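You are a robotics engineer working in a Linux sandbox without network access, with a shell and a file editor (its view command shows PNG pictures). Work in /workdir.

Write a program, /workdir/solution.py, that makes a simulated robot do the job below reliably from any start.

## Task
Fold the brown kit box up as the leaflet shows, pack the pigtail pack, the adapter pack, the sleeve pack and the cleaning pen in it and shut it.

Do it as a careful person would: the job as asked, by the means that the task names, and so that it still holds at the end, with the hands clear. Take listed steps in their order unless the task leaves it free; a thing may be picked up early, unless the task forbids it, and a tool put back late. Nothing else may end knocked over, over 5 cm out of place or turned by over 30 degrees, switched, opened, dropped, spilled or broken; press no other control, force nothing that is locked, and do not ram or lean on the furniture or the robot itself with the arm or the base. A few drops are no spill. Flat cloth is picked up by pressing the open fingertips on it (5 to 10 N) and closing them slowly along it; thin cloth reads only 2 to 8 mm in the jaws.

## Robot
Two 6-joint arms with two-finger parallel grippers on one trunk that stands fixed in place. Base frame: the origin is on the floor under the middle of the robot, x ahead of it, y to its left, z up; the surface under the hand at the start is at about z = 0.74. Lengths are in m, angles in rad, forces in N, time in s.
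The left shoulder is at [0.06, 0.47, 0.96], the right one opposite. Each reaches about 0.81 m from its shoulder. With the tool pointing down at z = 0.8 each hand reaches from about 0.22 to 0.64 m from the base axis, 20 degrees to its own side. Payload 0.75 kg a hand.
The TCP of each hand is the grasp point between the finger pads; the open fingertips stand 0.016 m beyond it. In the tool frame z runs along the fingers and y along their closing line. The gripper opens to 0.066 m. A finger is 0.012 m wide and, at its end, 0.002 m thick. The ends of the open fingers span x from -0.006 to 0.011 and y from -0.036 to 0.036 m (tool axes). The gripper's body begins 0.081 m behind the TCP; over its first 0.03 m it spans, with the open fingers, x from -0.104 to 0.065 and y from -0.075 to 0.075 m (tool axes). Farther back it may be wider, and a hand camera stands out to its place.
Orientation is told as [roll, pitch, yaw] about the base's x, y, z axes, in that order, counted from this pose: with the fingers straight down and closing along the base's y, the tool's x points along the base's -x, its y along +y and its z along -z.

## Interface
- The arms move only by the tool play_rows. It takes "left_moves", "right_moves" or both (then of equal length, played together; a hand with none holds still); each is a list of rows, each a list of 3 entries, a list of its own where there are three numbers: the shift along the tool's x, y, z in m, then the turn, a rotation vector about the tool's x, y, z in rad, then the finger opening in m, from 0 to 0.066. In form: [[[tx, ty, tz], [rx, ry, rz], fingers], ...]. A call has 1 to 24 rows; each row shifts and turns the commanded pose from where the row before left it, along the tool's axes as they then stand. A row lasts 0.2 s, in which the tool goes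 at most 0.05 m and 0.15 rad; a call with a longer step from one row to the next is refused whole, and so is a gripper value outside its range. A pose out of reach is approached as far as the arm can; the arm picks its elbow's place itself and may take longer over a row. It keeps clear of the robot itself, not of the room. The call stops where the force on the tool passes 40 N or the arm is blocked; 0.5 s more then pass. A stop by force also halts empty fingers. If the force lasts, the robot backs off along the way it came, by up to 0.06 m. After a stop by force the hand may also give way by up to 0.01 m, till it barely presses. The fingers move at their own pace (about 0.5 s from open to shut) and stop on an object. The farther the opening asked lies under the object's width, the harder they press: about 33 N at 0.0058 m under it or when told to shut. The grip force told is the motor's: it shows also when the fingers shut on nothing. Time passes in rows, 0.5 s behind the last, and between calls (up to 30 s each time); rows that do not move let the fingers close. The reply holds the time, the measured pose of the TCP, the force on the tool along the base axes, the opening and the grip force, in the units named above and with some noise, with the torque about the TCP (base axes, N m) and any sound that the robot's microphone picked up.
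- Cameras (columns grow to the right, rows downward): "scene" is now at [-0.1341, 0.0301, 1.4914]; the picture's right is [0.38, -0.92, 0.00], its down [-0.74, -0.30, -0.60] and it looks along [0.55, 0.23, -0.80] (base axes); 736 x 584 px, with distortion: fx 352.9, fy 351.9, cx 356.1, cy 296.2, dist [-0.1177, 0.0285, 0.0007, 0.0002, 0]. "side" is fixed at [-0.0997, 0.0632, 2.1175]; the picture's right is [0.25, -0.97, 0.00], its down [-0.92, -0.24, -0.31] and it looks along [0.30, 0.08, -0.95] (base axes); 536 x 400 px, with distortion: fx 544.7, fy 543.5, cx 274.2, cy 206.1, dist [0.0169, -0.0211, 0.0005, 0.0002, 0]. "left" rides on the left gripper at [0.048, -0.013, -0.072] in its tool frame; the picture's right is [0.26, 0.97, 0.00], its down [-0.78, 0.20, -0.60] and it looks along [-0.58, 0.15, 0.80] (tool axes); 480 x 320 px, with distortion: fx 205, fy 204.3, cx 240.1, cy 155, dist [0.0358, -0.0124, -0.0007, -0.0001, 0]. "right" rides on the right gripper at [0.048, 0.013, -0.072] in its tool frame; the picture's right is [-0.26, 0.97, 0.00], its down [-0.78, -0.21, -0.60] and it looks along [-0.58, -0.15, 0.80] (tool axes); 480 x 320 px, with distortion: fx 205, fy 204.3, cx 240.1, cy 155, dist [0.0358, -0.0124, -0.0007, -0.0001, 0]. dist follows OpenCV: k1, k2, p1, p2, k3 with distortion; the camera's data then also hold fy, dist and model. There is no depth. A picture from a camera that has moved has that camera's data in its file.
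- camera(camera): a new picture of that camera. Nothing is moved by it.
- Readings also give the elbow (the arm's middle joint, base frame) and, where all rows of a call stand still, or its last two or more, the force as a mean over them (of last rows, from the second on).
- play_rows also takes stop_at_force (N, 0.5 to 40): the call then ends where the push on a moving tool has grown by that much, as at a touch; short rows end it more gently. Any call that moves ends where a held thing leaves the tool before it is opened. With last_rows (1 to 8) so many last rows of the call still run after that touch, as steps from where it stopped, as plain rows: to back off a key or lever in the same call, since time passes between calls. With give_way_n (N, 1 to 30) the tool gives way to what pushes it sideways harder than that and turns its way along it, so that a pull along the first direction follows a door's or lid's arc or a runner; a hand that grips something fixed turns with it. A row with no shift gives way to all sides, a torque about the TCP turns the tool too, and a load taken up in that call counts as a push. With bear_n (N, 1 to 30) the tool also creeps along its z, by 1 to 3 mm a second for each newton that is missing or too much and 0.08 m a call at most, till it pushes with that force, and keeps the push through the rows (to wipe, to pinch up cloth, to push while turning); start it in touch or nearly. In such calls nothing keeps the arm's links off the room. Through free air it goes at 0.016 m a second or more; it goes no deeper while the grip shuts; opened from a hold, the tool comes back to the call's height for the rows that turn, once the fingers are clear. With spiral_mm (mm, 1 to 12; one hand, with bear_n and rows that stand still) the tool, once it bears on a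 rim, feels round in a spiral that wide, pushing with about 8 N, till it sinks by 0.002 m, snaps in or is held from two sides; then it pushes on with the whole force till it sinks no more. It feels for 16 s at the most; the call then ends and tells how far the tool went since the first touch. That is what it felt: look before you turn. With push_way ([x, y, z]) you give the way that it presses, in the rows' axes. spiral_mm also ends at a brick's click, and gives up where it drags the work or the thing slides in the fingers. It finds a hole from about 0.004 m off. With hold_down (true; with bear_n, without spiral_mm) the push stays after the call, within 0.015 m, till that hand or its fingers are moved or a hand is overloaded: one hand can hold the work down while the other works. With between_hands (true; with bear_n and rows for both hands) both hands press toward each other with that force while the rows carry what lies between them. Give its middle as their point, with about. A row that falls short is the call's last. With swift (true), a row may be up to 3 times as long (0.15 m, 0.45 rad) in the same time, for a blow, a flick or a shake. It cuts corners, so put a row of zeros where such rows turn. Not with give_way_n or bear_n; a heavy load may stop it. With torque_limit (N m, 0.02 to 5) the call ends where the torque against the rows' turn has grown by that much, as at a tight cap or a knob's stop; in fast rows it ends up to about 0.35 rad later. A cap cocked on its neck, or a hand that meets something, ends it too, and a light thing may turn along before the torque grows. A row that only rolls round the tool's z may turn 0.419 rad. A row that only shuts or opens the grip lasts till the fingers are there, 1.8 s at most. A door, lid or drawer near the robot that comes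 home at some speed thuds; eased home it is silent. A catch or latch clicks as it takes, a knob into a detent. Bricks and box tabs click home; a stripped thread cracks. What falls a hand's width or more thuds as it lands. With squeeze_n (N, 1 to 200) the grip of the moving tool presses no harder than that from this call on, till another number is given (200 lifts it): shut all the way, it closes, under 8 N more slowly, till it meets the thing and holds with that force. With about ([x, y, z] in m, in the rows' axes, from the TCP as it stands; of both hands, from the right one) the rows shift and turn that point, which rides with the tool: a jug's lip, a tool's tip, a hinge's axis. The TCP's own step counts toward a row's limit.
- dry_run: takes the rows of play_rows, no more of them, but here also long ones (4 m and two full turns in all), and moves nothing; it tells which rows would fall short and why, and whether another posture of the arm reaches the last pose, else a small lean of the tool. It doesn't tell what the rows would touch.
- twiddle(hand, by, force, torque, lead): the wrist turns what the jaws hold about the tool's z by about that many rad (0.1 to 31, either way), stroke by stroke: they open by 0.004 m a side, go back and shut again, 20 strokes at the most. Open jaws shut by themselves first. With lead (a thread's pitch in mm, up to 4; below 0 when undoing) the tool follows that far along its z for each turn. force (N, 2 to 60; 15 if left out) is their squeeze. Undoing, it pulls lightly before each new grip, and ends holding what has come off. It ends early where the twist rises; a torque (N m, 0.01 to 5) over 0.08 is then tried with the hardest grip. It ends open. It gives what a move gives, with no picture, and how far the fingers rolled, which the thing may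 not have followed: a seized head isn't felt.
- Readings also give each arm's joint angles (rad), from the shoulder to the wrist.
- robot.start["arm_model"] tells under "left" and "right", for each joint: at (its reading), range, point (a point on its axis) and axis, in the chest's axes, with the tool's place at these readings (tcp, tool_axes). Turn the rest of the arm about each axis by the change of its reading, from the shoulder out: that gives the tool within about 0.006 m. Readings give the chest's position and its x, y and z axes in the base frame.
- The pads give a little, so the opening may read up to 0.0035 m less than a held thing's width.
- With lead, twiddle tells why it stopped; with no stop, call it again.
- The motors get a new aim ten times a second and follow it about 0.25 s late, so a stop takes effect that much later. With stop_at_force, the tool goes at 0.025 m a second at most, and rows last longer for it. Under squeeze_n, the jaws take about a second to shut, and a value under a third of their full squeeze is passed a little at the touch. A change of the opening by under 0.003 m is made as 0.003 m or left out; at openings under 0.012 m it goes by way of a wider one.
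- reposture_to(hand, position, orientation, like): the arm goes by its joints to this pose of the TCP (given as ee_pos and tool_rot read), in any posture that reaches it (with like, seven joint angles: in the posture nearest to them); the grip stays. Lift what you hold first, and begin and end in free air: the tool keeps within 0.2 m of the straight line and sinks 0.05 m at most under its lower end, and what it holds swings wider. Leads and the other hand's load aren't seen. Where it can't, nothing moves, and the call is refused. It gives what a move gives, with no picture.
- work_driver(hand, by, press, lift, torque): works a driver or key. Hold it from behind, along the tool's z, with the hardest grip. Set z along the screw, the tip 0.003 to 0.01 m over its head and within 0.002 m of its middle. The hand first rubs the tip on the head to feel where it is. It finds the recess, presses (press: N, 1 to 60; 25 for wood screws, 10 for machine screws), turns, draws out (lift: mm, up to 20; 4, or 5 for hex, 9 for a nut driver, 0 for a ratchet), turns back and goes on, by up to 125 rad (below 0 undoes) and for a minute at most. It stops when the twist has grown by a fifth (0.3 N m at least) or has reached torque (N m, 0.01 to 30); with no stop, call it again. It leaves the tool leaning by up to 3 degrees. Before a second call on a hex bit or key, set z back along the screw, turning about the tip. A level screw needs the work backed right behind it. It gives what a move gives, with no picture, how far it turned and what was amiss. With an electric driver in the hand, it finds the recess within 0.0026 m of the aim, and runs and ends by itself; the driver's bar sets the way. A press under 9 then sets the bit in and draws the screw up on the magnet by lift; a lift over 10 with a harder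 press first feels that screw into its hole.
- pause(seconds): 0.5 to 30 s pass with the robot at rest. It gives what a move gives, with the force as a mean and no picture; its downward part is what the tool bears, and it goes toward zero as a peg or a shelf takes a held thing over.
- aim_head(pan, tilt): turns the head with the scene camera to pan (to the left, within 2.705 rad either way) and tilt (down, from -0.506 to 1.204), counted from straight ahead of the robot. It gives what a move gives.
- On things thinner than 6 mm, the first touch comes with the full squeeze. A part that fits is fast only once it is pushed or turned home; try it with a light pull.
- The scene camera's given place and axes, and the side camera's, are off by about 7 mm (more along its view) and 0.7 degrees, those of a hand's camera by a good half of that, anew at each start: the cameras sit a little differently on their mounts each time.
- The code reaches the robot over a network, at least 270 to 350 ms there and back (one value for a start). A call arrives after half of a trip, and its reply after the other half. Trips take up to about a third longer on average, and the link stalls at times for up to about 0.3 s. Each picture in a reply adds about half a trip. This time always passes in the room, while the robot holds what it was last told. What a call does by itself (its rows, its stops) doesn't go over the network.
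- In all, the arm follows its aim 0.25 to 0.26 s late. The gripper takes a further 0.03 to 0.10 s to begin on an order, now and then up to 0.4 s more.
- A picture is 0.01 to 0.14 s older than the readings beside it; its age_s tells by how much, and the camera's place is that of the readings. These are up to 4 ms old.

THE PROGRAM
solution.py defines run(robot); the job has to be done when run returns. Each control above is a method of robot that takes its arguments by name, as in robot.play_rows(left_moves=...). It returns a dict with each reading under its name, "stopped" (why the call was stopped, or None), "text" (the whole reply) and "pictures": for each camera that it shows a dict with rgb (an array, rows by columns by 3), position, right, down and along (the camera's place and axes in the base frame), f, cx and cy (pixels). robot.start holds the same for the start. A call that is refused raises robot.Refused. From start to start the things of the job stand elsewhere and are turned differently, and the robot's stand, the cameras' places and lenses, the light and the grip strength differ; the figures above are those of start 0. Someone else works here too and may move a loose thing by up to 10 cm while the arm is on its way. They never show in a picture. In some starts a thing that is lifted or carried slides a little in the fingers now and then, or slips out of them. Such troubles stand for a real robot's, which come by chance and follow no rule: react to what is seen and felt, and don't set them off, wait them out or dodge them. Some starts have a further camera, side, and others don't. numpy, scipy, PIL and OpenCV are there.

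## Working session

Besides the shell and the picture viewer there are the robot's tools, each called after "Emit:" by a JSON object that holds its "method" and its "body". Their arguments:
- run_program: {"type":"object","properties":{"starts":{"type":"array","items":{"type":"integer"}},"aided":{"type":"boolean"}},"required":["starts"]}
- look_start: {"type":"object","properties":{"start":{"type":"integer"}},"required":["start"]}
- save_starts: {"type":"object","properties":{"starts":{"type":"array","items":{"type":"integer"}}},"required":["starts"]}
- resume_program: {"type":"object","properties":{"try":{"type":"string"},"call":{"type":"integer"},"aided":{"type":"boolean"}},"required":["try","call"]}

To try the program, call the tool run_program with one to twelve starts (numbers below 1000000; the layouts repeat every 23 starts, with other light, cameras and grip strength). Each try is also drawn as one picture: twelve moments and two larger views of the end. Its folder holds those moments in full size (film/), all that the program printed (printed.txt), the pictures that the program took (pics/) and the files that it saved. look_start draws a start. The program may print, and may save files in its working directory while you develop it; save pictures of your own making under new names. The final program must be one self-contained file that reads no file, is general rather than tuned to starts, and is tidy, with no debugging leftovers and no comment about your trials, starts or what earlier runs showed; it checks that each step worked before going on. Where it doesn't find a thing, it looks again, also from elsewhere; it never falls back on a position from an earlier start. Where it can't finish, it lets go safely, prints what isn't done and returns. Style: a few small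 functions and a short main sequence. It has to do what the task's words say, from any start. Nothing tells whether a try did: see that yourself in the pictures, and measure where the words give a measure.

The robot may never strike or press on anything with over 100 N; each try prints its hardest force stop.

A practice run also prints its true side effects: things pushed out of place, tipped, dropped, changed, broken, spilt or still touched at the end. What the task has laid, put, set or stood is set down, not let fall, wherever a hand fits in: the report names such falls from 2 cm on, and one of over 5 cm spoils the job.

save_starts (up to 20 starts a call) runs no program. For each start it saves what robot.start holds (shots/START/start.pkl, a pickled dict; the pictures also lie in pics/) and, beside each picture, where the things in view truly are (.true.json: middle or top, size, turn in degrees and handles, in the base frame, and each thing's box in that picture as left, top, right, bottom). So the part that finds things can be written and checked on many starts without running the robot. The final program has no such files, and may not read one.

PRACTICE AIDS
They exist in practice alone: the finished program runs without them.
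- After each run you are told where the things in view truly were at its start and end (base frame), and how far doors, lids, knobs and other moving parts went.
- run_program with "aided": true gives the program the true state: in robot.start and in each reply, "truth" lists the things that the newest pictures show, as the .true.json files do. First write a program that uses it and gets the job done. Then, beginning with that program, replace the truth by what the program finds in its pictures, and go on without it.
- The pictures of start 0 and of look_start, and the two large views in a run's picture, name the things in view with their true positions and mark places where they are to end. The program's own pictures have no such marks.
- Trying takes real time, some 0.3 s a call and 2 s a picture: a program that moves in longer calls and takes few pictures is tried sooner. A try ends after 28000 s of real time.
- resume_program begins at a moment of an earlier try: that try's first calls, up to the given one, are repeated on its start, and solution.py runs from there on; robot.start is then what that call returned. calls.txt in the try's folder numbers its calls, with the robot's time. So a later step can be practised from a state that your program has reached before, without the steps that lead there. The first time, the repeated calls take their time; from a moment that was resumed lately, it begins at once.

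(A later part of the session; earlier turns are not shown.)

Emit:
{"method": "run_program", "body": {"starts": [510,246,247,248,249,250,251,252,253,254,255,258]}}

```text
start 510: the program ran to its end; ended at 1919 s after 894 calls; force stops 1, the hardest at 41 N; side effects: none; picture: runs/140_start510/film.png
truly, at the start (base frame, m): brown kit box middle [0.272, 0.097, 0.741], turned 32.0 degrees; pigtail pack middle [0.601, 0.156, 0.75], turned 158.0 degrees; brown kit box inside top [0.271, 0.099, 0.743], turned 32.0 degrees; adapter pack middle [0.544, -0.006, 0.751], turned 178.0 degrees; sleeve pack middle [0.568, -0.161, 0.749], turned 116.0 degrees; cleaning pen middle [0.45, -0.175, 0.749], turned -73.0 degrees; brown kit box inner wall middle [0.366, -0.053, 0.741], turned to -0.0 degrees (shut 90.0, open 0.0); brown kit box right side middle [0.372, 0.16, 0.741], turned to 0.0 degrees (shut 90.0, open 0.0); brown kit box wall top middle [0.35, -0.028, 0.741], turned to -0.0 degrees (shut 90.0, open 0.0); brown kit box left front ear middle [0.234, -0.065, 0.741], turned to -0.0 degrees (shut 90.0, open 0.0); brown kit box front wall middle [0.335, -0.003, 0.741], turned to -0.0 degrees (shut 90.0, open 0.0); brown kit box right back ear middle [0.309, 0.259, 0.741], turned to 0.0 degrees (shut 90.0, open 0.0); brown kit box right front ear middle [0.434, 0.06, 0.741], turned to -0.0 degrees (shut 90.0, open 0.0); brown kit box back wall middle [0.209, 0.197, 0.741], turned to -0.0 degrees (shut 90.0, open 0.0); brown kit box left side middle [0.172, 0.034, 0.741], turned to 0.0 degrees (shut 90.0, open 0.0); leaflet middle [0.424, 0.419, 0.873], turned -36.0 degrees
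truly, at the end (base frame, m): brown kit box middle [0.435, -0.084, 0.741], turned 19.0 degrees; pigtail pack middle [0.407, -0.118, 0.753], turned 106.0 degrees; brown kit box inside top [0.435, -0.083, 0.743], turned 19.0 degrees; adapter pack middle [0.388, -0.048, 0.754], turned -71.0 degrees; sleeve pack middle [0.484, -0.098, 0.752], turned 108.0 degrees; cleaning pen middle [0.441, -0.066, 0.752], turned -72.0 degrees; leaflet middle [0.414, 0.433, 0.873], turned -34.0 degrees; brown kit box left front ear middle [0.406, -0.188, 0.768], turned to 89.6 degrees (shut 90.0, open 0.0); brown kit box wall top middle [0.465, -0.168, 0.794], turned to 93.2 degrees (shut 90.0, open 0.0); brown kit box left side middle [0.349, -0.115, 0.768], turned to 89.6 degrees (shut 90.0, open 0.0); brown kit box left lid wing middle [0.353, -0.109, 0.774], turned to 93.7 degrees (shut 90.0, open 0.0); brown kit box front wall middle [0.466, -0.171, 0.768], turned to 89.5 degrees (shut 90.0, open 0.0); brown kit box lid flap middle [0.462, -0.16, 0.772], turned to 87.2 degrees (shut 90.0, open 0.0); brown kit box inner wall middle [0.464, -0.164, 0.768], turned to 86.0 degrees (shut 90.0, open 0.0); brown kit box lid middle [0.433, -0.077, 0.794], turned to 92.5 degrees (shut 90.0, open 0.0)
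truly, parts that move: brown kit box inner wall turns from 90 (shut) to 0 (open) degrees: -0 at the start, -1 to 106.1 on the way, 86 at the end; brown kit box right side turns from 90 (shut) to 0 (open) degrees: 0 at the start, 0 to 135.5 on the way, 89.6 at the end; brown kit box wall top turns from 90 (shut) to 0 (open) degrees: -0 at the start, -0.2 to 112.6 on the way, 93.2 at the end; brown kit box left front ear turns from 90 (shut) to 0 (open) degrees: -0 at the start, -5.2 to 123.5 on the way, 89.6 at the end; brown kit box front wall turns from 90 (shut) to 0 (open) degrees: -0 at the start, -1 to 96.9 on the way, 89.5 at the end; brown kit box right back ear turns from 90 (shut) to 0 (open) degrees: 0 at the start, -1.8 to 171 on the way, 89.5 at the end; brown kit box right front ear turns from 90 (shut) to 0 (open) degrees: -0 at the start, -1.8 to 127.7 on the way, 89.6 at the end; brown kit box back wall turns from 90 (shut) to 0 (open) degrees: -0 at the start, -2.8 to 90.4 on the way, 87.6 at the end
The box is folded, packed and shut.

start 246: the program ran to its end; ended at 1602 s after 789 calls; force stops 3, the hardest at 40 N; side effects: none; picture: runs/140_start246/film.png
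truly, at the start (base frame, m): brown kit box middle [0.315, 0.001, 0.741], turned 33.0 degrees; pigtail pack middle [0.495, -0.264, 0.75], turned -128.0 degrees; brown kit box inside top [0.314, 0.002, 0.743], turned 33.0 degrees; adapter pack middle [0.395, -0.274, 0.751], turned 164.0 degrees; sleeve pack middle [0.306, -0.285, 0.749], turned 156.0 degrees; cleaning pen middle [0.225, -0.226, 0.749], turned -98.0 degrees; brown kit box right side middle [0.414, 0.064, 0.741], turned to 0.0 degrees (shut 90.0, open 0.0); brown kit box front wall middle [0.379, -0.099, 0.741], turned to -0.0 degrees (shut 90.0, open 0.0); brown kit box right front ear middle [0.478, -0.035, 0.741], turned to -0.0 degrees (shut 90.0, open 0.0); brown kit box back wall middle [0.251, 0.1, 0.741], turned to -0.0 degrees (shut 90.0, open 0.0); brown kit box wall top middle [0.395, -0.124, 0.741], turned to -0.0 degrees (shut 90.0, open 0.0); brown kit box right back ear middle [0.351, 0.163, 0.741], turned to 0.0 degrees (shut 90.0, open 0.0); brown kit box left side middle [0.215, -0.063, 0.741], turned to 0.0 degrees (shut 90.0, open 0.0); brown kit box inner wall middle [0.411, -0.149, 0.741], turned to -0.0 degrees (shut 90.0, open 0.0); brown kit box left front ear middle [0.279, -0.162, 0.741], turned to -0.0 degrees (shut 90.0, open 0.0); brown kit box left back ear middle [0.152, 0.036, 0.741], turned to 0.0 degrees (shut 90.0, open 0.0)
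truly, at the end (base frame, m): brown kit box middle [0.38, -0.101, 0.741], turned -1.0 degrees; pigtail pack middle [0.345, -0.126, 0.753], turned -93.0 degrees; brown kit box inside top [0.38, -0.099, 0.743], turned -1.0 degrees; adapter pack middle [0.348, -0.052, 0.754], turned 88.0 degrees; sleeve pack middle [0.424, -0.131, 0.752], turned 88.0 degrees; cleaning pen middle [0.389, -0.061, 0.752], turned 88.0 degrees; brown kit box wall top middle [0.379, -0.189, 0.794], turned to 92.7 degrees (shut 90.0, open 0.0); brown kit box left front ear middle [0.316, -0.188, 0.768], turned to 89.6 degrees (shut 90.0, open 0.0); brown kit box front wall middle [0.379, -0.192, 0.768], turned to 89.5 degrees (shut 90.0, open 0.0); brown kit box lid flap middle [0.379, -0.181, 0.772], turned to 87.3 degrees (shut 90.0, open 0.0); brown kit box inner wall middle [0.379, -0.185, 0.768], turned to 86.5 degrees (shut 90.0, open 0.0); brown kit box right front ear middle [0.441, -0.19, 0.768], turned to 89.6 degrees (shut 90.0, open 0.0); brown kit box left lid wing middle [0.294, -0.096, 0.774], turned to 93.9 degrees (shut 90.0, open 0.0); brown kit box left side middle [0.288, -0.099, 0.768], turned to 89.5 degrees (shut 90.0, open 0.0); brown kit box lid middle [0.38, -0.093, 0.794], turned to 92.4 degrees (shut 90.0, open 0.0)
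truly, parts that move: brown kit box right side turns from 90 (shut) to 0 (open) degrees: 0 at the start, 0 to 135.5 on the way, 89.5 at the end; brown kit box front wall turns from 90 (shut) to 0 (open) degrees: -0 at the start, -0 to 95.5 on the way, 89.5 at the end; brown kit box right front ear turns from 90 (shut) to 0 (open) degrees: -0 at the start, -1.9 to 124.2 on the way, 89.6 at the end; brown kit box back wall turns from 90 (shut) to 0 (open) degrees: -0 at the start, -0.7 to 90.5 on the way, 87.6 at the end; brown kit box wall top turns from 90 (shut) to 0 (open) degrees: -0 at the start, -0.2 to 113 on the way, 92.7 at the end; brown kit box right back ear turns from 90 (shut) to 0 (open) degrees: 0 at the start, -1.9 to 172 on the way, 89.5 at the end; brown kit box left side turns from 90 (shut) to 0 (open) degrees: 0 at the start, 0 to 138.1 on the way, 89.5 at the end; brown kit box inner wall turns from 90 (shut) to 0 (open) degrees: -0 at the start, -1.3 to 105.6 on the way, 86.5 at the end
The box is folded, packed and shut.

start 247: the program ran to its end; ended at 1504 s after 718 calls; force stops 1, the hardest at 40 N; side effects: none; picture: runs/140_start247/film.png
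truly, at the start (base frame, m): brown kit box middle [0.394, 0.193, 0.741], turned 7.0 degrees; pigtail pack middle [0.543, -0.183, 0.75], turned -88.0 degrees; brown kit box inside top [0.393, 0.195, 0.743], turned 7.0 degrees; adapter pack middle [0.51, -0.056, 0.751], turned -81.0 degrees; sleeve pack middle [0.407, -0.178, 0.749], turned -158.0 degrees; cleaning pen middle [0.24, -0.053, 0.749], turned -89.0 degrees; brown kit box left front ear middle [0.29, 0.063, 0.741], turned to -0.0 degrees (shut 90.0, open 0.0); brown kit box front wall middle [0.407, 0.076, 0.741], turned to -0.0 degrees (shut 90.0, open 0.0); brown kit box left side middle [0.276, 0.18, 0.741], turned to 0.0 degrees (shut 90.0, open 0.0); brown kit box wall top middle [0.411, 0.046, 0.741], turned to -0.0 degrees (shut 90.0, open 0.0); brown kit box inner wall middle [0.414, 0.017, 0.741], turned to -0.0 degrees (shut 90.0, open 0.0); brown kit box right front ear middle [0.524, 0.09, 0.741], turned to -0.0 degrees (shut 90.0, open 0.0); brown kit box left back ear middle [0.263, 0.297, 0.741], turned to 0.0 degrees (shut 90.0, open 0.0); brown kit box right side middle [0.511, 0.207, 0.741], turned to 0.0 degrees (shut 90.0, open 0.0); brown kit box back wall middle [0.38, 0.311, 0.741], turned to -0.0 degrees (shut 90.0, open 0.0); brown kit box right back ear middle [0.497, 0.324, 0.741], turned to 0.0 degrees (shut 90.0, open 0.0)
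truly, at the end (base frame, m): brown kit box middle [0.373, -0.104, 0.741], turned 1.0 degrees; pigtail pack middle [0.339, -0.128, 0.753], turned -90.0 degrees; brown kit box inside top [0.373, -0.102, 0.743], turned 1.0 degrees; adapter pack middle [0.341, -0.052, 0.754], turned -90.0 degrees; sleeve pack middle [0.419, -0.136, 0.752], turned -90.0 degrees; cleaning pen middle [0.384, -0.081, 0.752], turned -90.0 degrees; brown kit box wall top middle [0.374, -0.192, 0.795], turned to 85.4 degrees (shut 90.0, open 0.0); brown kit box left front ear middle [0.312, -0.193, 0.768], turned to 89.6 degrees (shut 90.0, open 0.0); brown kit box front wall middle [0.374, -0.195, 0.768], turned to 89.5 degrees (shut 90.0, open 0.0); brown kit box lid flap middle [0.374, -0.184, 0.772], turned to 87.3 degrees (shut 90.0, open 0.0); brown kit box inner wall middle [0.374, -0.188, 0.769], turned to 93.8 degrees (shut 90.0, open 0.0); brown kit box right front ear middle [0.437, -0.191, 0.768], turned to 89.6 degrees (shut 90.0, open 0.0); brown kit box left lid wing middle [0.288, -0.101, 0.774], turned to 93.7 degrees (shut 90.0, open 0.0); brown kit box left side middle [0.281, -0.105, 0.768], turned to 89.3 degrees (shut 90.0, open 0.0); brown kit box lid middle [0.373, -0.097, 0.794], turned to 92.4 degrees (shut 90.0, open 0.0)
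truly, parts that move: brown kit box left front ear turns from 90 (shut) to 0 (open) degrees: -0 at the start, -8.9 to 117.7 on the way, 89.6 at the end; brown kit box front wall turns from 90 (shut) to 0 (open) degrees: -0 at the start, -0 to 91 on the way, 89.5 at the end; brown kit box left side turns from 90 (shut) to 0 (open) degrees: 0 at the start, 0 to 139.6 on the way, 89.3 at the end; brown kit box wall top turns from 90 (shut) to 0 (open) degrees: -0 at the start, -0.2 to 85.8 on the way, 85.4 at the end; brown kit box inner wall turns from 90 (shut) to 0 (open) degrees: -0 at the start, -0.2 to 116.7 on the way, 93.8 at the end; brown kit box right front ear turns from 90 (shut) to 0 (open) degrees: -0 at the start, -1.1 to 124.3 on the way, 89.6 at the end; brown kit box left back ear turns from 90 (shut) to 0 (open) degrees: 0 at the start, -8.9 to 164.9 on the way, 89.6 at the end; brown kit box right side turns from 90 (shut) to 0 (open) degrees: 0 at the start, 0 to 134.8 on the way, 89.3 at the end
The box is folded, packed and shut.

start 248: the program ran to its end; ended at 1634 s after 795 calls; force stops 2, the hardest at 40 N; side effects: none; picture: runs/140_start248/film.png
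truly, at the start (base frame, m): brown kit box middle [0.326, 0.26, 0.741], turned -12.0 degrees; pigtail pack middle [0.436, -0.112, 0.75], turned 100.0 degrees; brown kit box inside top [0.326, 0.261, 0.743], turned -12.0 degrees; adapter pack middle [0.461, 0.004, 0.751], turned -71.0 degrees; sleeve pack middle [0.232, -0.023, 0.749], turned 168.0 degrees; cleaning pen middle [0.266, -0.146, 0.749], turned 127.0 degrees; brown kit box right back ear middle [0.465, 0.351, 0.741], turned to 0.0 degrees (shut 90.0, open 0.0); brown kit box right side middle [0.441, 0.236, 0.741], turned to 0.0 degrees (shut 90.0, open 0.0); leaflet middle [0.686, 0.303, 0.873], turned -74.0 degrees; brown kit box back wall middle [0.349, 0.376, 0.741], turned to -0.0 degrees (shut 90.0, open 0.0); brown kit box right lid wing middle [0.478, 0.468, 0.741], turned to 0.0 degrees (shut 90.0, open 0.0); brown kit box lid middle [0.372, 0.486, 0.741], turned to 0.0 degrees (shut 90.0, open 0.0); brown kit box right front ear middle [0.418, 0.121, 0.741], turned to -0.0 degrees (shut 90.0, open 0.0); brown kit box front wall middle [0.302, 0.144, 0.741], turned to -0.0 degrees (shut 90.0, open 0.0); brown kit box left back ear middle [0.234, 0.399, 0.741], turned to 0.0 degrees (shut 90.0, open 0.0); brown kit box left side middle [0.21, 0.283, 0.741], turned to 0.0 degrees (shut 90.0, open 0.0)
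truly, at the end (base frame, m): brown kit box middle [0.369, -0.099, 0.741], turned -1.0 degrees; pigtail pack middle [0.331, -0.124, 0.753], turned 88.0 degrees; brown kit box inside top [0.369, -0.097, 0.743], turned -1.0 degrees; adapter pack middle [0.336, -0.049, 0.754], turned -92.0 degrees; sleeve pack middle [0.411, -0.131, 0.752], turned 88.0 degrees; cleaning pen middle [0.38, -0.064, 0.752], turned 89.0 degrees; brown kit box wall top middle [0.366, -0.187, 0.794], turned to 92.4 degrees (shut 90.0, open 0.0); brown kit box left front ear middle [0.304, -0.186, 0.768], turned to 89.6 degrees (shut 90.0, open 0.0); brown kit box front wall middle [0.366, -0.191, 0.768], turned to 89.5 degrees (shut 90.0, open 0.0); brown kit box inner wall middle [0.366, -0.184, 0.768], turned to 86.8 degrees (shut 90.0, open 0.0); brown kit box lid flap middle [0.367, -0.179, 0.767], turned to 85.6 degrees (shut 90.0, open 0.0); brown kit box right front ear middle [0.429, -0.189, 0.768], turned to 89.6 degrees (shut 90.0, open 0.0); brown kit box left side middle [0.277, -0.097, 0.768], turned to 89.6 degrees (shut 90.0, open 0.0); brown kit box left lid wing middle [0.283, -0.092, 0.771], turned to 93.3 degrees (shut 90.0, open 0.0); brown kit box lid middle [0.369, -0.092, 0.792], turned to 94.1 degrees (shut 90.0, open 0.0)
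truly, parts that move: brown kit box right back ear turns from 90 (shut) to 0 (open) degrees: 0 at the start, -1 to 172 on the way, 89.5 at the end; brown kit box right side turns from 90 (shut) to 0 (open) degrees: 0 at the start, 0 to 134.7 on the way, 89.6 at the end; brown kit box back wall turns from 90 (shut) to 0 (open) degrees: -0 at the start, -3 to 90.4 on the way, 87.7 at the end; brown kit box right lid wing turns from 90 (shut) to 0 (open) degrees: 0 at the start, 0 to 172 on the way, 92.9 at the end; brown kit box lid turns from 90 (shut) to 0 (open) degrees: 0 at the start, -1.2 to 94.1 on the way, 94.1 at the end; brown kit box right front ear turns from 90 (shut) to 0 (open) degrees: -0 at the start, -1 to 121.7 on the way, 89.6 at the end; brown kit box front wall turns from 90 (shut) to 0 (open) degrees: -0 at the start, -0.1 to 90.7 on the way, 89.5 at the end; brown kit box left back ear turns from 90 (shut) to 0 (open) degrees: 0 at the start, -9.6 to 165.3 on the way, 89.5 at the end
Could not lock the front wall: the right hand was stopped: stopped in row 3 (right hand): the held thing left the tool; the commanded pose is now the measured one.
The box is folded, packed and shut.

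start 249: the program ran to its end; ended at 1379 s after 663 calls; force stops 2, the hardest at 40 N; side effects: none; picture: runs/140_start249/film.png
truly, at the start (base frame, m): brown kit box middle [0.372, 0.156, 0.741], turned 9.0 degrees; pigtail pack middle [0.601, -0.181, 0.75], turned -88.0 degrees; brown kit box inside top [0.372, 0.158, 0.743], turned 9.0 degrees; adapter pack middle [0.521, -0.093, 0.751], turned -91.0 degrees; sleeve pack middle [0.381, -0.241, 0.749], turned 167.0 degrees; cleaning pen middle [0.428, -0.13, 0.749], turned 6.0 degrees; brown kit box left side middle [0.255, 0.137, 0.741], turned to 0.0 degrees (shut 90.0, open 0.0); brown kit box front wall middle [0.391, 0.039, 0.741], turned to -0.0 degrees (shut 90.0, open 0.0); brown kit box left front ear middle [0.274, 0.021, 0.741], turned to -0.0 degrees (shut 90.0, open 0.0); brown kit box back wall middle [0.353, 0.273, 0.741], turned to -0.0 degrees (shut 90.0, open 0.0); brown kit box left back ear middle [0.236, 0.253, 0.741], turned to 0.0 degrees (shut 90.0, open 0.0); brown kit box wall top middle [0.396, 0.01, 0.741], turned to -0.0 degrees (shut 90.0, open 0.0); brown kit box right side middle [0.488, 0.175, 0.741], turned to 0.0 degrees (shut 90.0, open 0.0); brown kit box inner wall middle [0.4, -0.019, 0.741], turned to -0.0 degrees (shut 90.0, open 0.0); brown kit box right front ear middle [0.507, 0.059, 0.741], turned to -0.0 degrees (shut 90.0, open 0.0); brown kit box right back ear middle [0.469, 0.291, 0.741], turned to 0.0 degrees (shut 90.0, open 0.0)
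truly, at the end (base frame, m): brown kit box middle [0.375, -0.1, 0.741], turned -2.0 degrees; pigtail pack middle [0.335, -0.122, 0.753], turned -92.0 degrees; brown kit box inside top [0.375, -0.098, 0.743], turned -2.0 degrees; adapter pack middle [0.341, -0.054, 0.754], turned -92.0 degrees; sleeve pack middle [0.414, -0.134, 0.752], turned 86.0 degrees; cleaning pen middle [0.388, -0.058, 0.752], turned 87.0 degrees; brown kit box wall top middle [0.372, -0.188, 0.794], turned to 90.6 degrees (shut 90.0, open 0.0); brown kit box left front ear middle [0.31, -0.186, 0.768], turned to 89.6 degrees (shut 90.0, open 0.0); brown kit box front wall middle [0.372, -0.192, 0.768], turned to 89.5 degrees (shut 90.0, open 0.0); brown kit box lid flap middle [0.372, -0.18, 0.772], turned to 87.2 degrees (shut 90.0, open 0.0); brown kit box inner wall middle [0.372, -0.184, 0.768], turned to 88.6 degrees (shut 90.0, open 0.0); brown kit box right front ear middle [0.434, -0.19, 0.768], turned to 89.6 degrees (shut 90.0, open 0.0); brown kit box lid middle [0.375, -0.093, 0.794], turned to 92.5 degrees (shut 90.0, open 0.0); brown kit box left lid wing middle [0.29, -0.093, 0.773], turned to 94.0 degrees (shut 90.0, open 0.0); brown kit box left side middle [0.283, -0.096, 0.768], turned to 89.3 degrees (shut 90.0, open 0.0)
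truly, parts that move: brown kit box left side turns from 90 (shut) to 0 (open) degrees: 0 at the start, 0 to 138.7 on the way, 89.3 at the end; brown kit box front wall turns from 90 (shut) to 0 (open) degrees: -0 at the start, -0.1 to 94.3 on the way, 89.5 at the end; brown kit box left front ear turns from 90 (shut) to 0 (open) degrees: -0 at the start, -6.9 to 117.2 on the way, 89.6 at the end; brown kit box back wall turns from 90 (shut) to 0 (open) degrees: -0 at the start, -2 to 90.5 on the way, 87.6 at the end; brown kit box left back ear turns from 90 (shut) to 0 (open) degrees: 0 at the start, -6.9 to 167 on the way, 89.5 at the end; brown kit box wall top turns from 90 (shut) to 0 (open) degrees: -0 at the start, -0.2 to 111.3 on the way, 90.6 at the end; brown kit box right side turns from 90 (shut) to 0 (open) degrees: 0 at the start, 0 to 135.6 on the way, 89.3 at the end; brown kit box inner wall turns from 90 (shut) to 0 (open) degrees: -0 at the start, -0.2 to 106.5 on the way, 88.6 at the end
The box is folded, packed and shut.

start 250: the program ran to its end; ended at 1596 s after 794 calls; force stops 3, the hardest at 40 N; side effects: none; picture: runs/140_start250/film.png
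truly, at the start (base frame, m): brown kit box middle [0.302, 0.184, 0.741], turned 17.0 degrees; pigtail pack middle [0.436, -0.204, 0.75], turned 178.0 degrees; brown kit box inside top [0.301, 0.186, 0.743], turned 17.0 degrees; adapter pack middle [0.484, -0.047, 0.751], turned 163.0 degrees; sleeve pack middle [0.235, -0.113, 0.749], turned -51.0 degrees; cleaning pen middle [0.321, -0.085, 0.749], turned -51.0 degrees; brown kit box front wall middle [0.336, 0.071, 0.741], turned to -0.0 degrees (shut 90.0, open 0.0); brown kit box wall top middle [0.345, 0.043, 0.741], turned to -0.0 degrees (shut 90.0, open 0.0); brown kit box right side middle [0.415, 0.219, 0.741], turned to 0.0 degrees (shut 90.0, open 0.0); brown kit box right front ear middle [0.449, 0.106, 0.741], turned to -0.0 degrees (shut 90.0, open 0.0); brown kit box inner wall middle [0.354, 0.015, 0.741], turned to -0.0 degrees (shut 90.0, open 0.0); brown kit box left side middle [0.189, 0.15, 0.741], turned to 0.0 degrees (shut 90.0, open 0.0); brown kit box left front ear middle [0.223, 0.037, 0.741], turned to -0.0 degrees (shut 90.0, open 0.0); brown kit box back wall middle [0.267, 0.297, 0.741], turned to -0.0 degrees (shut 90.0, open 0.0); brown kit box right back ear middle [0.38, 0.331, 0.741], turned to 0.0 degrees (shut 90.0, open 0.0); brown kit box left back ear middle [0.154, 0.262, 0.741], turned to 0.0 degrees (shut 90.0, open 0.0)
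truly, at the end (base frame, m): brown kit box middle [0.376, -0.105, 0.741], turned -3.0 degrees; pigtail pack middle [0.338, -0.132, 0.753], turned -94.0 degrees; brown kit box inside top [0.376, -0.104, 0.743], turned -3.0 degrees; adapter pack middle [0.345, -0.057, 0.754], turned -94.0 degrees; sleeve pack middle [0.418, -0.137, 0.752], turned -94.0 degrees; cleaning pen middle [0.385, -0.097, 0.752], turned -93.0 degrees; brown kit box wall top middle [0.371, -0.194, 0.794], turned to 91.1 degrees (shut 90.0, open 0.0); brown kit box left front ear middle [0.309, -0.19, 0.768], turned to 89.6 degrees (shut 90.0, open 0.0); brown kit box front wall middle [0.371, -0.197, 0.768], turned to 89.5 degrees (shut 90.0, open 0.0); brown kit box lid flap middle [0.372, -0.185, 0.772], turned to 87.2 degrees (shut 90.0, open 0.0); brown kit box inner wall middle [0.372, -0.19, 0.768], turned to 88.1 degrees (shut 90.0, open 0.0); brown kit box right front ear middle [0.434, -0.197, 0.768], turned to 89.6 degrees (shut 90.0, open 0.0); brown kit box left lid wing middle [0.291, -0.097, 0.773], turned to 93.5 degrees (shut 90.0, open 0.0); brown kit box lid middle [0.377, -0.098, 0.794], turned to 92.5 degrees (shut 90.0, open 0.0); brown kit box left side middle [0.285, -0.1, 0.768], turned to 89.3 degrees (shut 90.0, open 0.0); leaflet middle [0.624, 0.261, 0.873], turned -99.0 degrees
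truly, parts that move: brown kit box front wall turns from 90 (shut) to 0 (open) degrees: -0 at the start, -0 to 92.3 on the way, 89.5 at the end; brown kit box wall top turns from 90 (shut) to 0 (open) degrees: -0 at the start, -0.2 to 110.4 on the way, 91.1 at the end; brown kit box right side turns from 90 (shut) to 0 (open) degrees: 0 at the start, 0 to 134.6 on the way, 89.3 at the end; brown kit box right front ear turns from 90 (shut) to 0 (open) degrees: -0 at the start, -0.8 to 124.9 on the way, 89.6 at the end; brown kit box inner wall turns from 90 (shut) to 0 (open) degrees: -0 at the start, -0.2 to 109.9 on the way, 88.1 at the end; brown kit box left side turns from 90 (shut) to 0 (open) degrees: 0 at the start, 0 to 140.5 on the way, 89.3 at the end; brown kit box left front ear turns from 90 (shut) to 0 (open) degrees: -0 at the start, -10.9 to 113 on the way, 89.6 at the end; brown kit box back wall turns from 90 (shut) to 0 (open) degrees: -0 at the start, -1.2 to 90.5 on the way, 87.6 at the end
The box is folded, packed and shut.

start 251: the program ran to its end; ended at 1442 s after 688 calls; force stops 1, the hardest at 40 N; side effects: none; picture: runs/140_start251/film.png
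truly, at the start (base frame, m): brown kit box middle [0.351, 0.104, 0.741], turned 30.0 degrees; pigtail pack middle [0.627, -0.14, 0.75], turned -125.0 degrees; brown kit box inside top [0.35, 0.106, 0.743], turned 30.0 degrees; adapter pack middle [0.491, -0.155, 0.751], turned -27.0 degrees; sleeve pack middle [0.238, -0.246, 0.749], turned 4.0 degrees; cleaning pen middle [0.375, -0.203, 0.749], turned 151.0 degrees; brown kit box left front ear middle [0.308, -0.056, 0.741], turned to -0.0 degrees (shut 90.0, open 0.0); brown kit box inner wall middle [0.44, -0.049, 0.741], turned to -0.0 degrees (shut 90.0, open 0.0); brown kit box left side middle [0.249, 0.045, 0.741], turned to 0.0 degrees (shut 90.0, open 0.0); brown kit box wall top middle [0.425, -0.024, 0.741], turned to -0.0 degrees (shut 90.0, open 0.0); brown kit box back wall middle [0.292, 0.207, 0.741], turned to -0.0 degrees (shut 90.0, open 0.0); brown kit box front wall middle [0.41, 0.002, 0.741], turned to -0.0 degrees (shut 90.0, open 0.0); brown kit box right side middle [0.453, 0.164, 0.741], turned to 0.0 degrees (shut 90.0, open 0.0); brown kit box left back ear middle [0.19, 0.147, 0.741], turned to 0.0 degrees (shut 90.0, open 0.0); brown kit box right back ear middle [0.394, 0.265, 0.741], turned to 0.0 degrees (shut 90.0, open 0.0); brown kit box right front ear middle [0.512, 0.062, 0.741], turned to -0.0 degrees (shut 90.0, open 0.0)
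truly, at the end (base frame, m): brown kit box middle [0.375, -0.103, 0.741], turned -1.0 degrees; pigtail pack middle [0.335, -0.131, 0.753], turned -91.0 degrees; brown kit box inside top [0.375, -0.102, 0.743], turned -1.0 degrees; adapter pack middle [0.341, -0.057, 0.754], turned -92.0 degrees; sleeve pack middle [0.417, -0.134, 0.752], turned -92.0 degrees; cleaning pen middle [0.384, -0.068, 0.752], turned 89.0 degrees; brown kit box wall top middle [0.372, -0.192, 0.795], turned to 85.3 degrees (shut 90.0, open 0.0); brown kit box left front ear middle [0.31, -0.19, 0.768], turned to 89.6 degrees (shut 90.0, open 0.0); brown kit box front wall middle [0.372, -0.195, 0.768], turned to 89.5 degrees (shut 90.0, open 0.0); brown kit box lid flap middle [0.373, -0.184, 0.773], turned to 87.5 degrees (shut 90.0, open 0.0); brown kit box inner wall middle [0.373, -0.188, 0.769], turned to 93.9 degrees (shut 90.0, open 0.0); brown kit box right front ear middle [0.435, -0.193, 0.768], turned to 89.6 degrees (shut 90.0, open 0.0); brown kit box left lid wing middle [0.289, -0.098, 0.774], turned to 94.1 degrees (shut 90.0, open 0.0); brown kit box left side middle [0.283, -0.101, 0.768], turned to 89.3 degrees (shut 90.0, open 0.0); brown kit box lid middle [0.375, -0.096, 0.795], turned to 92.2 degrees (shut 90.0, open 0.0); brown kit box right lid wing middle [0.46, -0.102, 0.774], turned to 93.3 degrees (shut 90.0, open 0.0)
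truly, parts that move: brown kit box left front ear turns from 90 (shut) to 0 (open) degrees: -0 at the start, -6.2 to 117.4 on the way, 89.6 at the end; brown kit box inner wall turns from 90 (shut) to 0 (open) degrees: -0 at the start, -0.3 to 110.9 on the way, 93.9 at the end; brown kit box left side turns from 90 (shut) to 0 (open) degrees: 0 at the start, 0 to 138.3 on the way, 89.3 at the end; brown kit box wall top turns from 90 (shut) to 0 (open) degrees: -0 at the start, -0.2 to 93.7 on the way, 85.3 at the end; brown kit box back wall turns from 90 (shut) to 0 (open) degrees: -0 at the start, -2.2 to 90.4 on the way, 87.6 at the end; brown kit box front wall turns from 90 (shut) to 0 (open) degrees: -0 at the start, -0 to 90.5 on the way, 89.5 at the end; brown kit box right side turns from 90 (shut) to 0 (open) degrees: 0 at the start, 0 to 134.5 on the way, 89.3 at the end; brown kit box left back ear turns from 90 (shut) to 0 (open) degrees: 0 at the start, -6.2 to 165.2 on the way, 89.5 at the end
The box is folded, packed and shut.

start 252: the program ran to its end; ended at 1810 s after 888 calls; force stops 3, the hardest at 40 N; side effects: none; picture: runs/140_start252/film.png
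truly, at the start (base frame, m): brown kit box middle [0.314, 0.131, 0.741], turned -14.0 degrees; pigtail pack middle [0.517, 0.057, 0.75], turned -16.0 degrees; brown kit box inside top [0.315, 0.132, 0.743], turned -14.0 degrees; adapter pack middle [0.507, -0.03, 0.751], turned 19.0 degrees; sleeve pack middle [0.311, -0.098, 0.749], turned 164.0 degrees; cleaning pen middle [0.383, -0.191, 0.749], turned -33.0 degrees; brown kit box right front ear middle [0.401, -0.012, 0.741], turned to -0.0 degrees (shut 90.0, open 0.0); brown kit box inner wall middle [0.272, -0.042, 0.741], turned to -0.0 degrees (shut 90.0, open 0.0); brown kit box wall top middle [0.279, -0.013, 0.741], turned to -0.0 degrees (shut 90.0, open 0.0); brown kit box front wall middle [0.286, 0.016, 0.741], turned to -0.0 degrees (shut 90.0, open 0.0); brown kit box back wall middle [0.342, 0.246, 0.741], turned to -0.0 degrees (shut 90.0, open 0.0); brown kit box left side middle [0.199, 0.159, 0.741], turned to 0.0 degrees (shut 90.0, open 0.0); brown kit box right side middle [0.429, 0.103, 0.741], turned to 0.0 degrees (shut 90.0, open 0.0); brown kit box left back ear middle [0.228, 0.273, 0.741], turned to 0.0 degrees (shut 90.0, open 0.0); brown kit box right back ear middle [0.457, 0.217, 0.741], turned to 0.0 degrees (shut 90.0, open 0.0); brown kit box left front ear middle [0.171, 0.045, 0.741], turned to -0.0 degrees (shut 90.0, open 0.0)
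truly, at the end (base frame, m): brown kit box middle [0.381, -0.096, 0.741], turned -2.0 degrees; pigtail pack middle [0.345, -0.12, 0.753], turned -94.0 degrees; brown kit box inside top [0.381, -0.094, 0.743], turned -2.0 degrees; adapter pack middle [0.35, -0.043, 0.754], turned 85.0 degrees; sleeve pack middle [0.423, -0.133, 0.752], turned 87.0 degrees; cleaning pen middle [0.39, -0.1, 0.752], turned -93.0 degrees; brown kit box wall top middle [0.377, -0.185, 0.795], turned to 89.5 degrees (shut 90.0, open 0.0); brown kit box left front ear middle [0.315, -0.182, 0.768], turned to 89.6 degrees (shut 90.0, open 0.0); brown kit box front wall middle [0.377, -0.188, 0.768], turned to 89.5 degrees (shut 90.0, open 0.0); brown kit box inner wall middle [0.377, -0.181, 0.768], turned to 89.8 degrees (shut 90.0, open 0.0); brown kit box lid flap middle [0.378, -0.176, 0.77], turned to 86.7 degrees (shut 90.0, open 0.0); brown kit box right front ear middle [0.44, -0.187, 0.768], turned to 89.6 degrees (shut 90.0, open 0.0); brown kit box left lid wing middle [0.295, -0.089, 0.773], turned to 93.4 degrees (shut 90.0, open 0.0); brown kit box lid middle [0.381, -0.089, 0.793], turned to 93.0 degrees (shut 90.0, open 0.0); brown kit box left side middle [0.289, -0.092, 0.768], turned to 89.4 degrees (shut 90.0, open 0.0)
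truly, parts that move: brown kit box right front ear turns from 90 (shut) to 0 (open) degrees: -0 at the start, -0.8 to 122.1 on the way, 89.6 at the end; brown kit box inner wall turns from 90 (shut) to 0 (open) degrees: -0 at the start, -0.4 to 111.7 on the way, 89.8 at the end; brown kit box wall top turns from 90 (shut) to 0 (open) degrees: -0 at the start, -1.5 to 104.5 on the way, 89.5 at the end; brown kit box front wall turns from 90 (shut) to 0 (open) degrees: -0 at the start, -0.1 to 93.5 on the way, 89.5 at the end; brown kit box back wall turns from 90 (shut) to 0 (open) degrees: -0 at the start, -1.1 to 90.4 on the way, 87.7 at the end; brown kit box left side turns from 90 (shut) to 0 (open) degrees: 0 at the start, 0 to 139.2 on the way, 89.4 at the end; brown kit box right side turns from 90 (shut) to 0 (open) degrees: 0 at the start, 0 to 134.6 on the way, 89.4 at the end; brown kit box left back ear turns from 90 (shut) to 0 (open) degrees: 0 at the start, -8 to 165.1 on the way, 89.5 at the end
The box is folded, packed and shut.

start 253: the program ran to its end; ended at 1554 s after 743 calls; force stops 2, the hardest at 40 N; side effects: none; picture: runs/140_start253/film.png
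truly, at the start (base frame, m): brown kit box middle [0.378, 0.22, 0.741], turned -21.0 degrees; pigtail pack middle [0.481, -0.012, 0.75], turned -12.0 degrees; brown kit box inside top [0.379, 0.221, 0.743], turned -21.0 degrees; adapter pack middle [0.443, -0.102, 0.751], turned 118.0 degrees; sleeve pack middle [0.244, -0.035, 0.749], turned -13.0 degrees; cleaning pen middle [0.29, -0.108, 0.749], turned 3.0 degrees; brown kit box back wall middle [0.42, 0.33, 0.741], turned to -0.0 degrees (shut 90.0, open 0.0); brown kit box right back ear middle [0.53, 0.287, 0.741], turned to 0.0 degrees (shut 90.0, open 0.0); brown kit box lid middle [0.46, 0.436, 0.741], turned to 0.0 degrees (shut 90.0, open 0.0); brown kit box right lid wing middle [0.562, 0.401, 0.741], turned to 0.0 degrees (shut 90.0, open 0.0); brown kit box right side middle [0.488, 0.178, 0.741], turned to 0.0 degrees (shut 90.0, open 0.0); brown kit box left back ear middle [0.31, 0.372, 0.741], turned to 0.0 degrees (shut 90.0, open 0.0); brown kit box inner wall middle [0.315, 0.054, 0.741], turned to -0.0 degrees (shut 90.0, open 0.0); brown kit box left lid wing middle [0.361, 0.477, 0.741], turned to 0.0 degrees (shut 90.0, open 0.0); brown kit box wall top middle [0.325, 0.081, 0.741], turned to -0.0 degrees (shut 90.0, open 0.0); brown kit box right front ear middle [0.446, 0.068, 0.741], turned to -0.0 degrees (shut 90.0, open 0.0)
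truly, at the end (base frame, m): brown kit box middle [0.376, -0.096, 0.741], turned 1.0 degrees; pigtail pack middle [0.341, -0.127, 0.753], turned 89.0 degrees; brown kit box inside top [0.376, -0.094, 0.743], turned 1.0 degrees; adapter pack middle [0.342, -0.047, 0.754], turned 90.0 degrees; sleeve pack middle [0.42, -0.122, 0.752], turned -89.0 degrees; cleaning pen middle [0.385, -0.073, 0.752], turned -89.0 degrees; brown kit box wall top middle [0.378, -0.184, 0.794], turned to 90.7 degrees (shut 90.0, open 0.0); brown kit box left front ear middle [0.315, -0.185, 0.768], turned to 89.6 degrees (shut 90.0, open 0.0); brown kit box front wall middle [0.378, -0.188, 0.768], turned to 89.5 degrees (shut 90.0, open 0.0); brown kit box lid flap middle [0.378, -0.176, 0.771], turned to 87.1 degrees (shut 90.0, open 0.0); brown kit box inner wall middle [0.378, -0.18, 0.768], turned to 88.6 degrees (shut 90.0, open 0.0); brown kit box right front ear middle [0.44, -0.183, 0.768], turned to 89.6 degrees (shut 90.0, open 0.0); brown kit box left lid wing middle [0.29, -0.094, 0.773], turned to 93.6 degrees (shut 90.0, open 0.0); brown kit box left side middle [0.284, -0.098, 0.768], turned to 89.3 degrees (shut 90.0, open 0.0); brown kit box lid middle [0.376, -0.089, 0.794], turned to 92.6 degrees (shut 90.0, open 0.0)
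truly, parts that move: brown kit box back wall turns from 90 (shut) to 0 (open) degrees: -0 at the start, -2 to 90.5 on the way, 87.6 at the end; brown kit box right back ear turns from 90 (shut) to 0 (open) degrees: 0 at the start, -0.4 to 172 on the way, 89.5 at the end; brown kit box lid turns from 90 (shut) to 0 (open) degrees: 0 at the start, -1.2 to 92.7 on the way, 92.6 at the end; brown kit box right lid wing turns from 90 (shut) to 0 (open) degrees: 0 at the start, 0 to 172 on the way, 93.5 at the end; brown kit box right side turns from 90 (shut) to 0 (open) degrees: 0 at the start, 0 to 134.4 on the way, 89.3 at the end; brown kit box left back ear turns from 90 (shut) to 0 (open) degrees: 0 at the start, -8.7 to 164.6 on the way, 89.5 at the end; brown kit box inner wall turns from 90 (shut) to 0 (open) degrees: -0 at the start, -0.3 to 109.8 on the way, 88.6 at the end; brown kit box left lid wing turns from 90 (shut) to 0 (open) degrees: 0 at the start, 0 to 172 on the way, 93.6 at the end
The box is folded, packed and shut.

start 254: the program ran to its end; ended at 1577 s after 775 calls; force stops 3, the hardest at 40 N; side effects: none; picture: runs/140_start254/film.png
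truly, at the start (base frame, m): brown kit box middle [0.419, 0.138, 0.741], turned -15.0 degrees; pigtail pack middle [0.556, -0.209, 0.75], turned 132.0 degrees; brown kit box inside top [0.42, 0.14, 0.743], turned -15.0 degrees; adapter pack middle [0.514, -0.115, 0.751], turned -15.0 degrees; sleeve pack middle [0.373, -0.144, 0.749], turned -89.0 degrees; cleaning pen middle [0.264, -0.143, 0.749], turned -105.0 degrees; brown kit box front wall middle [0.389, 0.024, 0.741], turned to -0.0 degrees (shut 90.0, open 0.0); brown kit box left front ear middle [0.275, 0.055, 0.741], turned to -0.0 degrees (shut 90.0, open 0.0); brown kit box wall top middle [0.381, -0.005, 0.741], turned to -0.0 degrees (shut 90.0, open 0.0); brown kit box inner wall middle [0.374, -0.033, 0.741], turned to -0.0 degrees (shut 90.0, open 0.0); brown kit box left side middle [0.305, 0.169, 0.741], turned to 0.0 degrees (shut 90.0, open 0.0); brown kit box right front ear middle [0.503, -0.005, 0.741], turned to -0.0 degrees (shut 90.0, open 0.0); brown kit box right side middle [0.534, 0.108, 0.741], turned to 0.0 degrees (shut 90.0, open 0.0); brown kit box back wall middle [0.449, 0.253, 0.741], turned to -0.0 degrees (shut 90.0, open 0.0); brown kit box left back ear middle [0.335, 0.282, 0.741], turned to 0.0 degrees (shut 90.0, open 0.0); brown kit box right back ear middle [0.563, 0.222, 0.741], turned to 0.0 degrees (shut 90.0, open 0.0)
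truly, at the end (base frame, m): brown kit box middle [0.378, -0.098, 0.741], turned 0.0 degrees; pigtail pack middle [0.344, -0.123, 0.753], turned 88.0 degrees; brown kit box inside top [0.378, -0.096, 0.743], turned 0.0 degrees; adapter pack middle [0.345, -0.048, 0.754], turned 90.0 degrees; sleeve pack middle [0.422, -0.131, 0.752], turned -91.0 degrees; cleaning pen middle [0.387, -0.082, 0.752], turned -90.0 degrees; brown kit box wall top middle [0.378, -0.186, 0.795], turned to 83.2 degrees (shut 90.0, open 0.0); brown kit box left front ear middle [0.316, -0.187, 0.768], turned to 89.6 degrees (shut 90.0, open 0.0); brown kit box front wall middle [0.378, -0.19, 0.768], turned to 89.5 degrees (shut 90.0, open 0.0); brown kit box inner wall middle [0.378, -0.183, 0.769], turned to 96.0 degrees (shut 90.0, open 0.0); brown kit box lid flap middle [0.378, -0.178, 0.767], turned to 85.8 degrees (shut 90.0, open 0.0); brown kit box right front ear middle [0.441, -0.186, 0.768], turned to 89.6 degrees (shut 90.0, open 0.0); brown kit box left side middle [0.286, -0.099, 0.768], turned to 89.5 degrees (shut 90.0, open 0.0); brown kit box left lid wing middle [0.292, -0.094, 0.771], turned to 93.7 degrees (shut 90.0, open 0.0); brown kit box lid middle [0.378, -0.091, 0.792], turned to 94.0 degrees (shut 90.0, open 0.0)
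truly, parts that move: brown kit box front wall turns from 90 (shut) to 0 (open) degrees: -0 at the start, -0.1 to 92.8 on the way, 89.5 at the end; brown kit box left front ear turns from 90 (shut) to 0 (open) degrees: -0 at the start, -6.2 to 116.5 on the way, 89.6 at the end; brown kit box wall top turns from 90 (shut) to 0 (open) degrees: -0 at the start, -0.2 to 90.1 on the way, 83.2 at the end; brown kit box inner wall turns from 90 (shut) to 0 (open) degrees: -0 at the start, -0.2 to 109.8 on the way, 96 at the end; brown kit box left side turns from 90 (shut) to 0 (open) degrees: 0 at the start, 0 to 138.2 on the way, 89.5 at the end; brown kit box right front ear turns from 90 (shut) to 0 (open) degrees: -0 at the start, -0.2 to 121.8 on the way, 89.6 at the end; brown kit box right side turns from 90 (shut) to 0 (open) degrees: 0 at the start, 0 to 134.2 on the way, 89.5 at the end; brown kit box back wall turns from 90 (shut) to 0 (open) degrees: -0 at the start, -1 to 90.5 on the way, 87.8 at the end
The box is folded, packed and shut.

start 255: the program ran to its end; ended at 1623 s after 826 calls; force stops 4, the hardest at 42 N; side effects: none; picture: runs/140_start255/film.png
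truly, at the start (base frame, m): brown kit box middle [0.36, 0.152, 0.741], turned 7.0 degrees; pigtail pack middle [0.523, -0.175, 0.75], turned -86.0 degrees; brown kit box inside top [0.36, 0.154, 0.743], turned 7.0 degrees; adapter pack middle [0.446, -0.165, 0.751], turned 168.0 degrees; sleeve pack middle [0.365, -0.141, 0.749], turned -91.0 degrees; cleaning pen middle [0.285, -0.123, 0.749], turned 79.0 degrees; brown kit box front wall middle [0.375, 0.035, 0.741], turned to -0.0 degrees (shut 90.0, open 0.0); brown kit box wall top middle [0.379, 0.005, 0.741], turned to -0.0 degrees (shut 90.0, open 0.0); brown kit box left front ear middle [0.258, 0.02, 0.741], turned to -0.0 degrees (shut 90.0, open 0.0); brown kit box left side middle [0.243, 0.137, 0.741], turned to 0.0 degrees (shut 90.0, open 0.0); brown kit box inner wall middle [0.383, -0.024, 0.741], turned to -0.0 degrees (shut 90.0, open 0.0); brown kit box right front ear middle [0.492, 0.051, 0.741], turned to -0.0 degrees (shut 90.0, open 0.0); brown kit box right side middle [0.477, 0.167, 0.741], turned to 0.0 degrees (shut 90.0, open 0.0); brown kit box back wall middle [0.345, 0.269, 0.741], turned to -0.0 degrees (shut 90.0, open 0.0); brown kit box left back ear middle [0.228, 0.253, 0.741], turned to 0.0 degrees (shut 90.0, open 0.0); brown kit box right back ear middle [0.462, 0.284, 0.741], turned to 0.0 degrees (shut 90.0, open 0.0)
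truly, at the end (base frame, m): brown kit box middle [0.377, -0.103, 0.741], turned 3.0 degrees; pigtail pack middle [0.341, -0.13, 0.753], turned -88.0 degrees; brown kit box inside top [0.377, -0.102, 0.743], turned 3.0 degrees; adapter pack middle [0.338, -0.058, 0.754], turned 91.0 degrees; sleeve pack middle [0.419, -0.135, 0.752], turned -88.0 degrees; cleaning pen middle [0.385, -0.078, 0.752], turned -87.0 degrees; brown kit box wall top middle [0.381, -0.192, 0.795], turned to 86.2 degrees (shut 90.0, open 0.0); brown kit box left front ear middle [0.318, -0.194, 0.768], turned to 89.6 degrees (shut 90.0, open 0.0); brown kit box front wall middle [0.381, -0.195, 0.768], turned to 89.5 degrees (shut 90.0, open 0.0); brown kit box lid flap middle [0.38, -0.183, 0.773], turned to 87.5 degrees (shut 90.0, open 0.0); brown kit box inner wall middle [0.38, -0.188, 0.769], turned to 93.0 degrees (shut 90.0, open 0.0); brown kit box right front ear middle [0.443, -0.189, 0.768], turned to 89.6 degrees (shut 90.0, open 0.0); brown kit box left lid wing middle [0.291, -0.104, 0.774], turned to 93.8 degrees (shut 90.0, open 0.0); brown kit box left side middle [0.285, -0.107, 0.768], turned to 89.3 degrees (shut 90.0, open 0.0); brown kit box lid middle [0.376, -0.096, 0.795], turned to 92.2 degrees (shut 90.0, open 0.0); brown kit box right lid wing middle [0.462, -0.096, 0.774], turned to 92.8 degrees (shut 90.0, open 0.0)
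truly, parts that move: brown kit box front wall turns from 90 (shut) to 0 (open) degrees: -0 at the start, -0.1 to 92.1 on the way, 89.5 at the end; brown kit box wall top turns from 90 (shut) to 0 (open) degrees: -0 at the start, -0.2 to 102.9 on the way, 86.2 at the end; brown kit box left front ear turns from 90 (shut) to 0 (open) degrees: -0 at the start, -6.1 to 118.5 on the way, 89.6 at the end; brown kit box left side turns from 90 (shut) to 0 (open) degrees: 0 at the start, 0 to 138.2 on the way, 89.3 at the end; brown kit box inner wall turns from 90 (shut) to 0 (open) degrees: -0 at the start, -0.3 to 109.5 on the way, 93 at the end; brown kit box right front ear turns from 90 (shut) to 0 (open) degrees: -0 at the start, -0.9 to 122.6 on the way, 89.6 at the end; brown kit box right side turns from 90 (shut) to 0 (open) degrees: 0 at the start, 0 to 134.7 on the way, 89.3 at the end; brown kit box back wall turns from 90 (shut) to 0 (open) degrees: -0 at the start, -1.8 to 90.4 on the way, 87.6 at the end
The box is folded, packed and shut.

start 258: the program ran to its end; ended at 1471 s after 739 calls; force stops 2, the hardest at 40 N; side effects: none; picture: runs/140_start258/film.png
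truly, at the start (base frame, m): brown kit box middle [0.323, 0.049, 0.741], turned -24.0 degrees; pigtail pack middle [0.492, -0.231, 0.75], turned -60.0 degrees; brown kit box inside top [0.323, 0.051, 0.743], turned -24.0 degrees; adapter pack middle [0.229, -0.307, 0.751], turned -36.0 degrees; sleeve pack middle [0.379, -0.345, 0.749], turned 175.0 degrees; cleaning pen middle [0.367, -0.213, 0.749], turned 2.0 degrees; brown kit box right side middle [0.43, 0.001, 0.741], turned to 0.0 degrees (shut 90.0, open 0.0); brown kit box front wall middle [0.274, -0.058, 0.741], turned to -0.0 degrees (shut 90.0, open 0.0); brown kit box right front ear middle [0.382, -0.106, 0.741], turned to -0.0 degrees (shut 90.0, open 0.0); brown kit box wall top middle [0.262, -0.086, 0.741], turned to -0.0 degrees (shut 90.0, open 0.0); brown kit box back wall middle [0.371, 0.157, 0.741], turned to -0.0 degrees (shut 90.0, open 0.0); brown kit box inner wall middle [0.25, -0.112, 0.741], turned to -0.0 degrees (shut 90.0, open 0.0); brown kit box left side middle [0.215, 0.098, 0.741], turned to 0.0 degrees (shut 90.0, open 0.0); brown kit box right back ear middle [0.479, 0.108, 0.741], turned to 0.0 degrees (shut 90.0, open 0.0); brown kit box left back ear middle [0.263, 0.205, 0.741], turned to 0.0 degrees (shut 90.0, open 0.0); brown kit box lid middle [0.418, 0.26, 0.741], turned to 0.0 degrees (shut 90.0, open 0.0)
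truly, at the end (base frame, m): brown kit box middle [0.373, -0.098, 0.741], turned 0.0 degrees; pigtail pack middle [0.34, -0.124, 0.753], turned -91.0 degrees; brown kit box inside top [0.373, -0.096, 0.743], turned 0.0 degrees; adapter pack middle [0.341, -0.05, 0.754], turned -90.0 degrees; sleeve pack middle [0.415, -0.127, 0.752], turned 90.0 degrees; cleaning pen middle [0.381, -0.056, 0.752], turned 89.0 degrees; brown kit box wall top middle [0.373, -0.186, 0.795], turned to 89.2 degrees (shut 90.0, open 0.0); brown kit box left front ear middle [0.31, -0.186, 0.768], turned to 89.6 degrees (shut 90.0, open 0.0); brown kit box front wall middle [0.373, -0.189, 0.768], turned to 89.5 degrees (shut 90.0, open 0.0); brown kit box inner wall middle [0.373, -0.182, 0.768], turned to 90.1 degrees (shut 90.0, open 0.0); brown kit box lid flap middle [0.373, -0.178, 0.771], turned to 86.8 degrees (shut 90.0, open 0.0); brown kit box right front ear middle [0.435, -0.186, 0.768], turned to 89.6 degrees (shut 90.0, open 0.0); brown kit box left lid wing middle [0.287, -0.094, 0.773], turned to 93.6 degrees (shut 90.0, open 0.0); brown kit box left side middle [0.281, -0.098, 0.768], turned to 89.4 degrees (shut 90.0, open 0.0); brown kit box lid middle [0.373, -0.091, 0.794], turned to 92.9 degrees (shut 90.0, open 0.0)
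truly, parts that move: brown kit box right side turns from 90 (shut) to 0 (open) degrees: 0 at the start, 0 to 134.6 on the way, 89.4 at the end; brown kit box front wall turns from 90 (shut) to 0 (open) degrees: -0 at the start, -0.1 to 93.4 on the way, 89.5 at the end; brown kit box right front ear turns from 90 (shut) to 0 (open) degrees: -0 at the start, -0.8 to 125.1 on the way, 89.6 at the end; brown kit box wall top turns from 90 (shut) to 0 (open) degrees: -0 at the start, -0.2 to 110.1 on the way, 89.2 at the end; brown kit box back wall turns from 90 (shut) to 0 (open) degrees: -0 at the start, -0.8 to 90.4 on the way, 87.7 at the end; brown kit box inner wall turns from 90 (shut) to 0 (open) degrees: -0 at the start, -0.2 to 109.8 on the way, 90.1 at the end; brown kit box left side turns from 90 (shut) to 0 (open) degrees: 0 at the start, 0 to 140 on the way, 89.4 at the end; brown kit box right back ear turns from 90 (shut) to 0 (open) degrees: 0 at the start, -0.7 to 169.7 on the way, 89.5 at the end
The box is folded, packed and shut.
```

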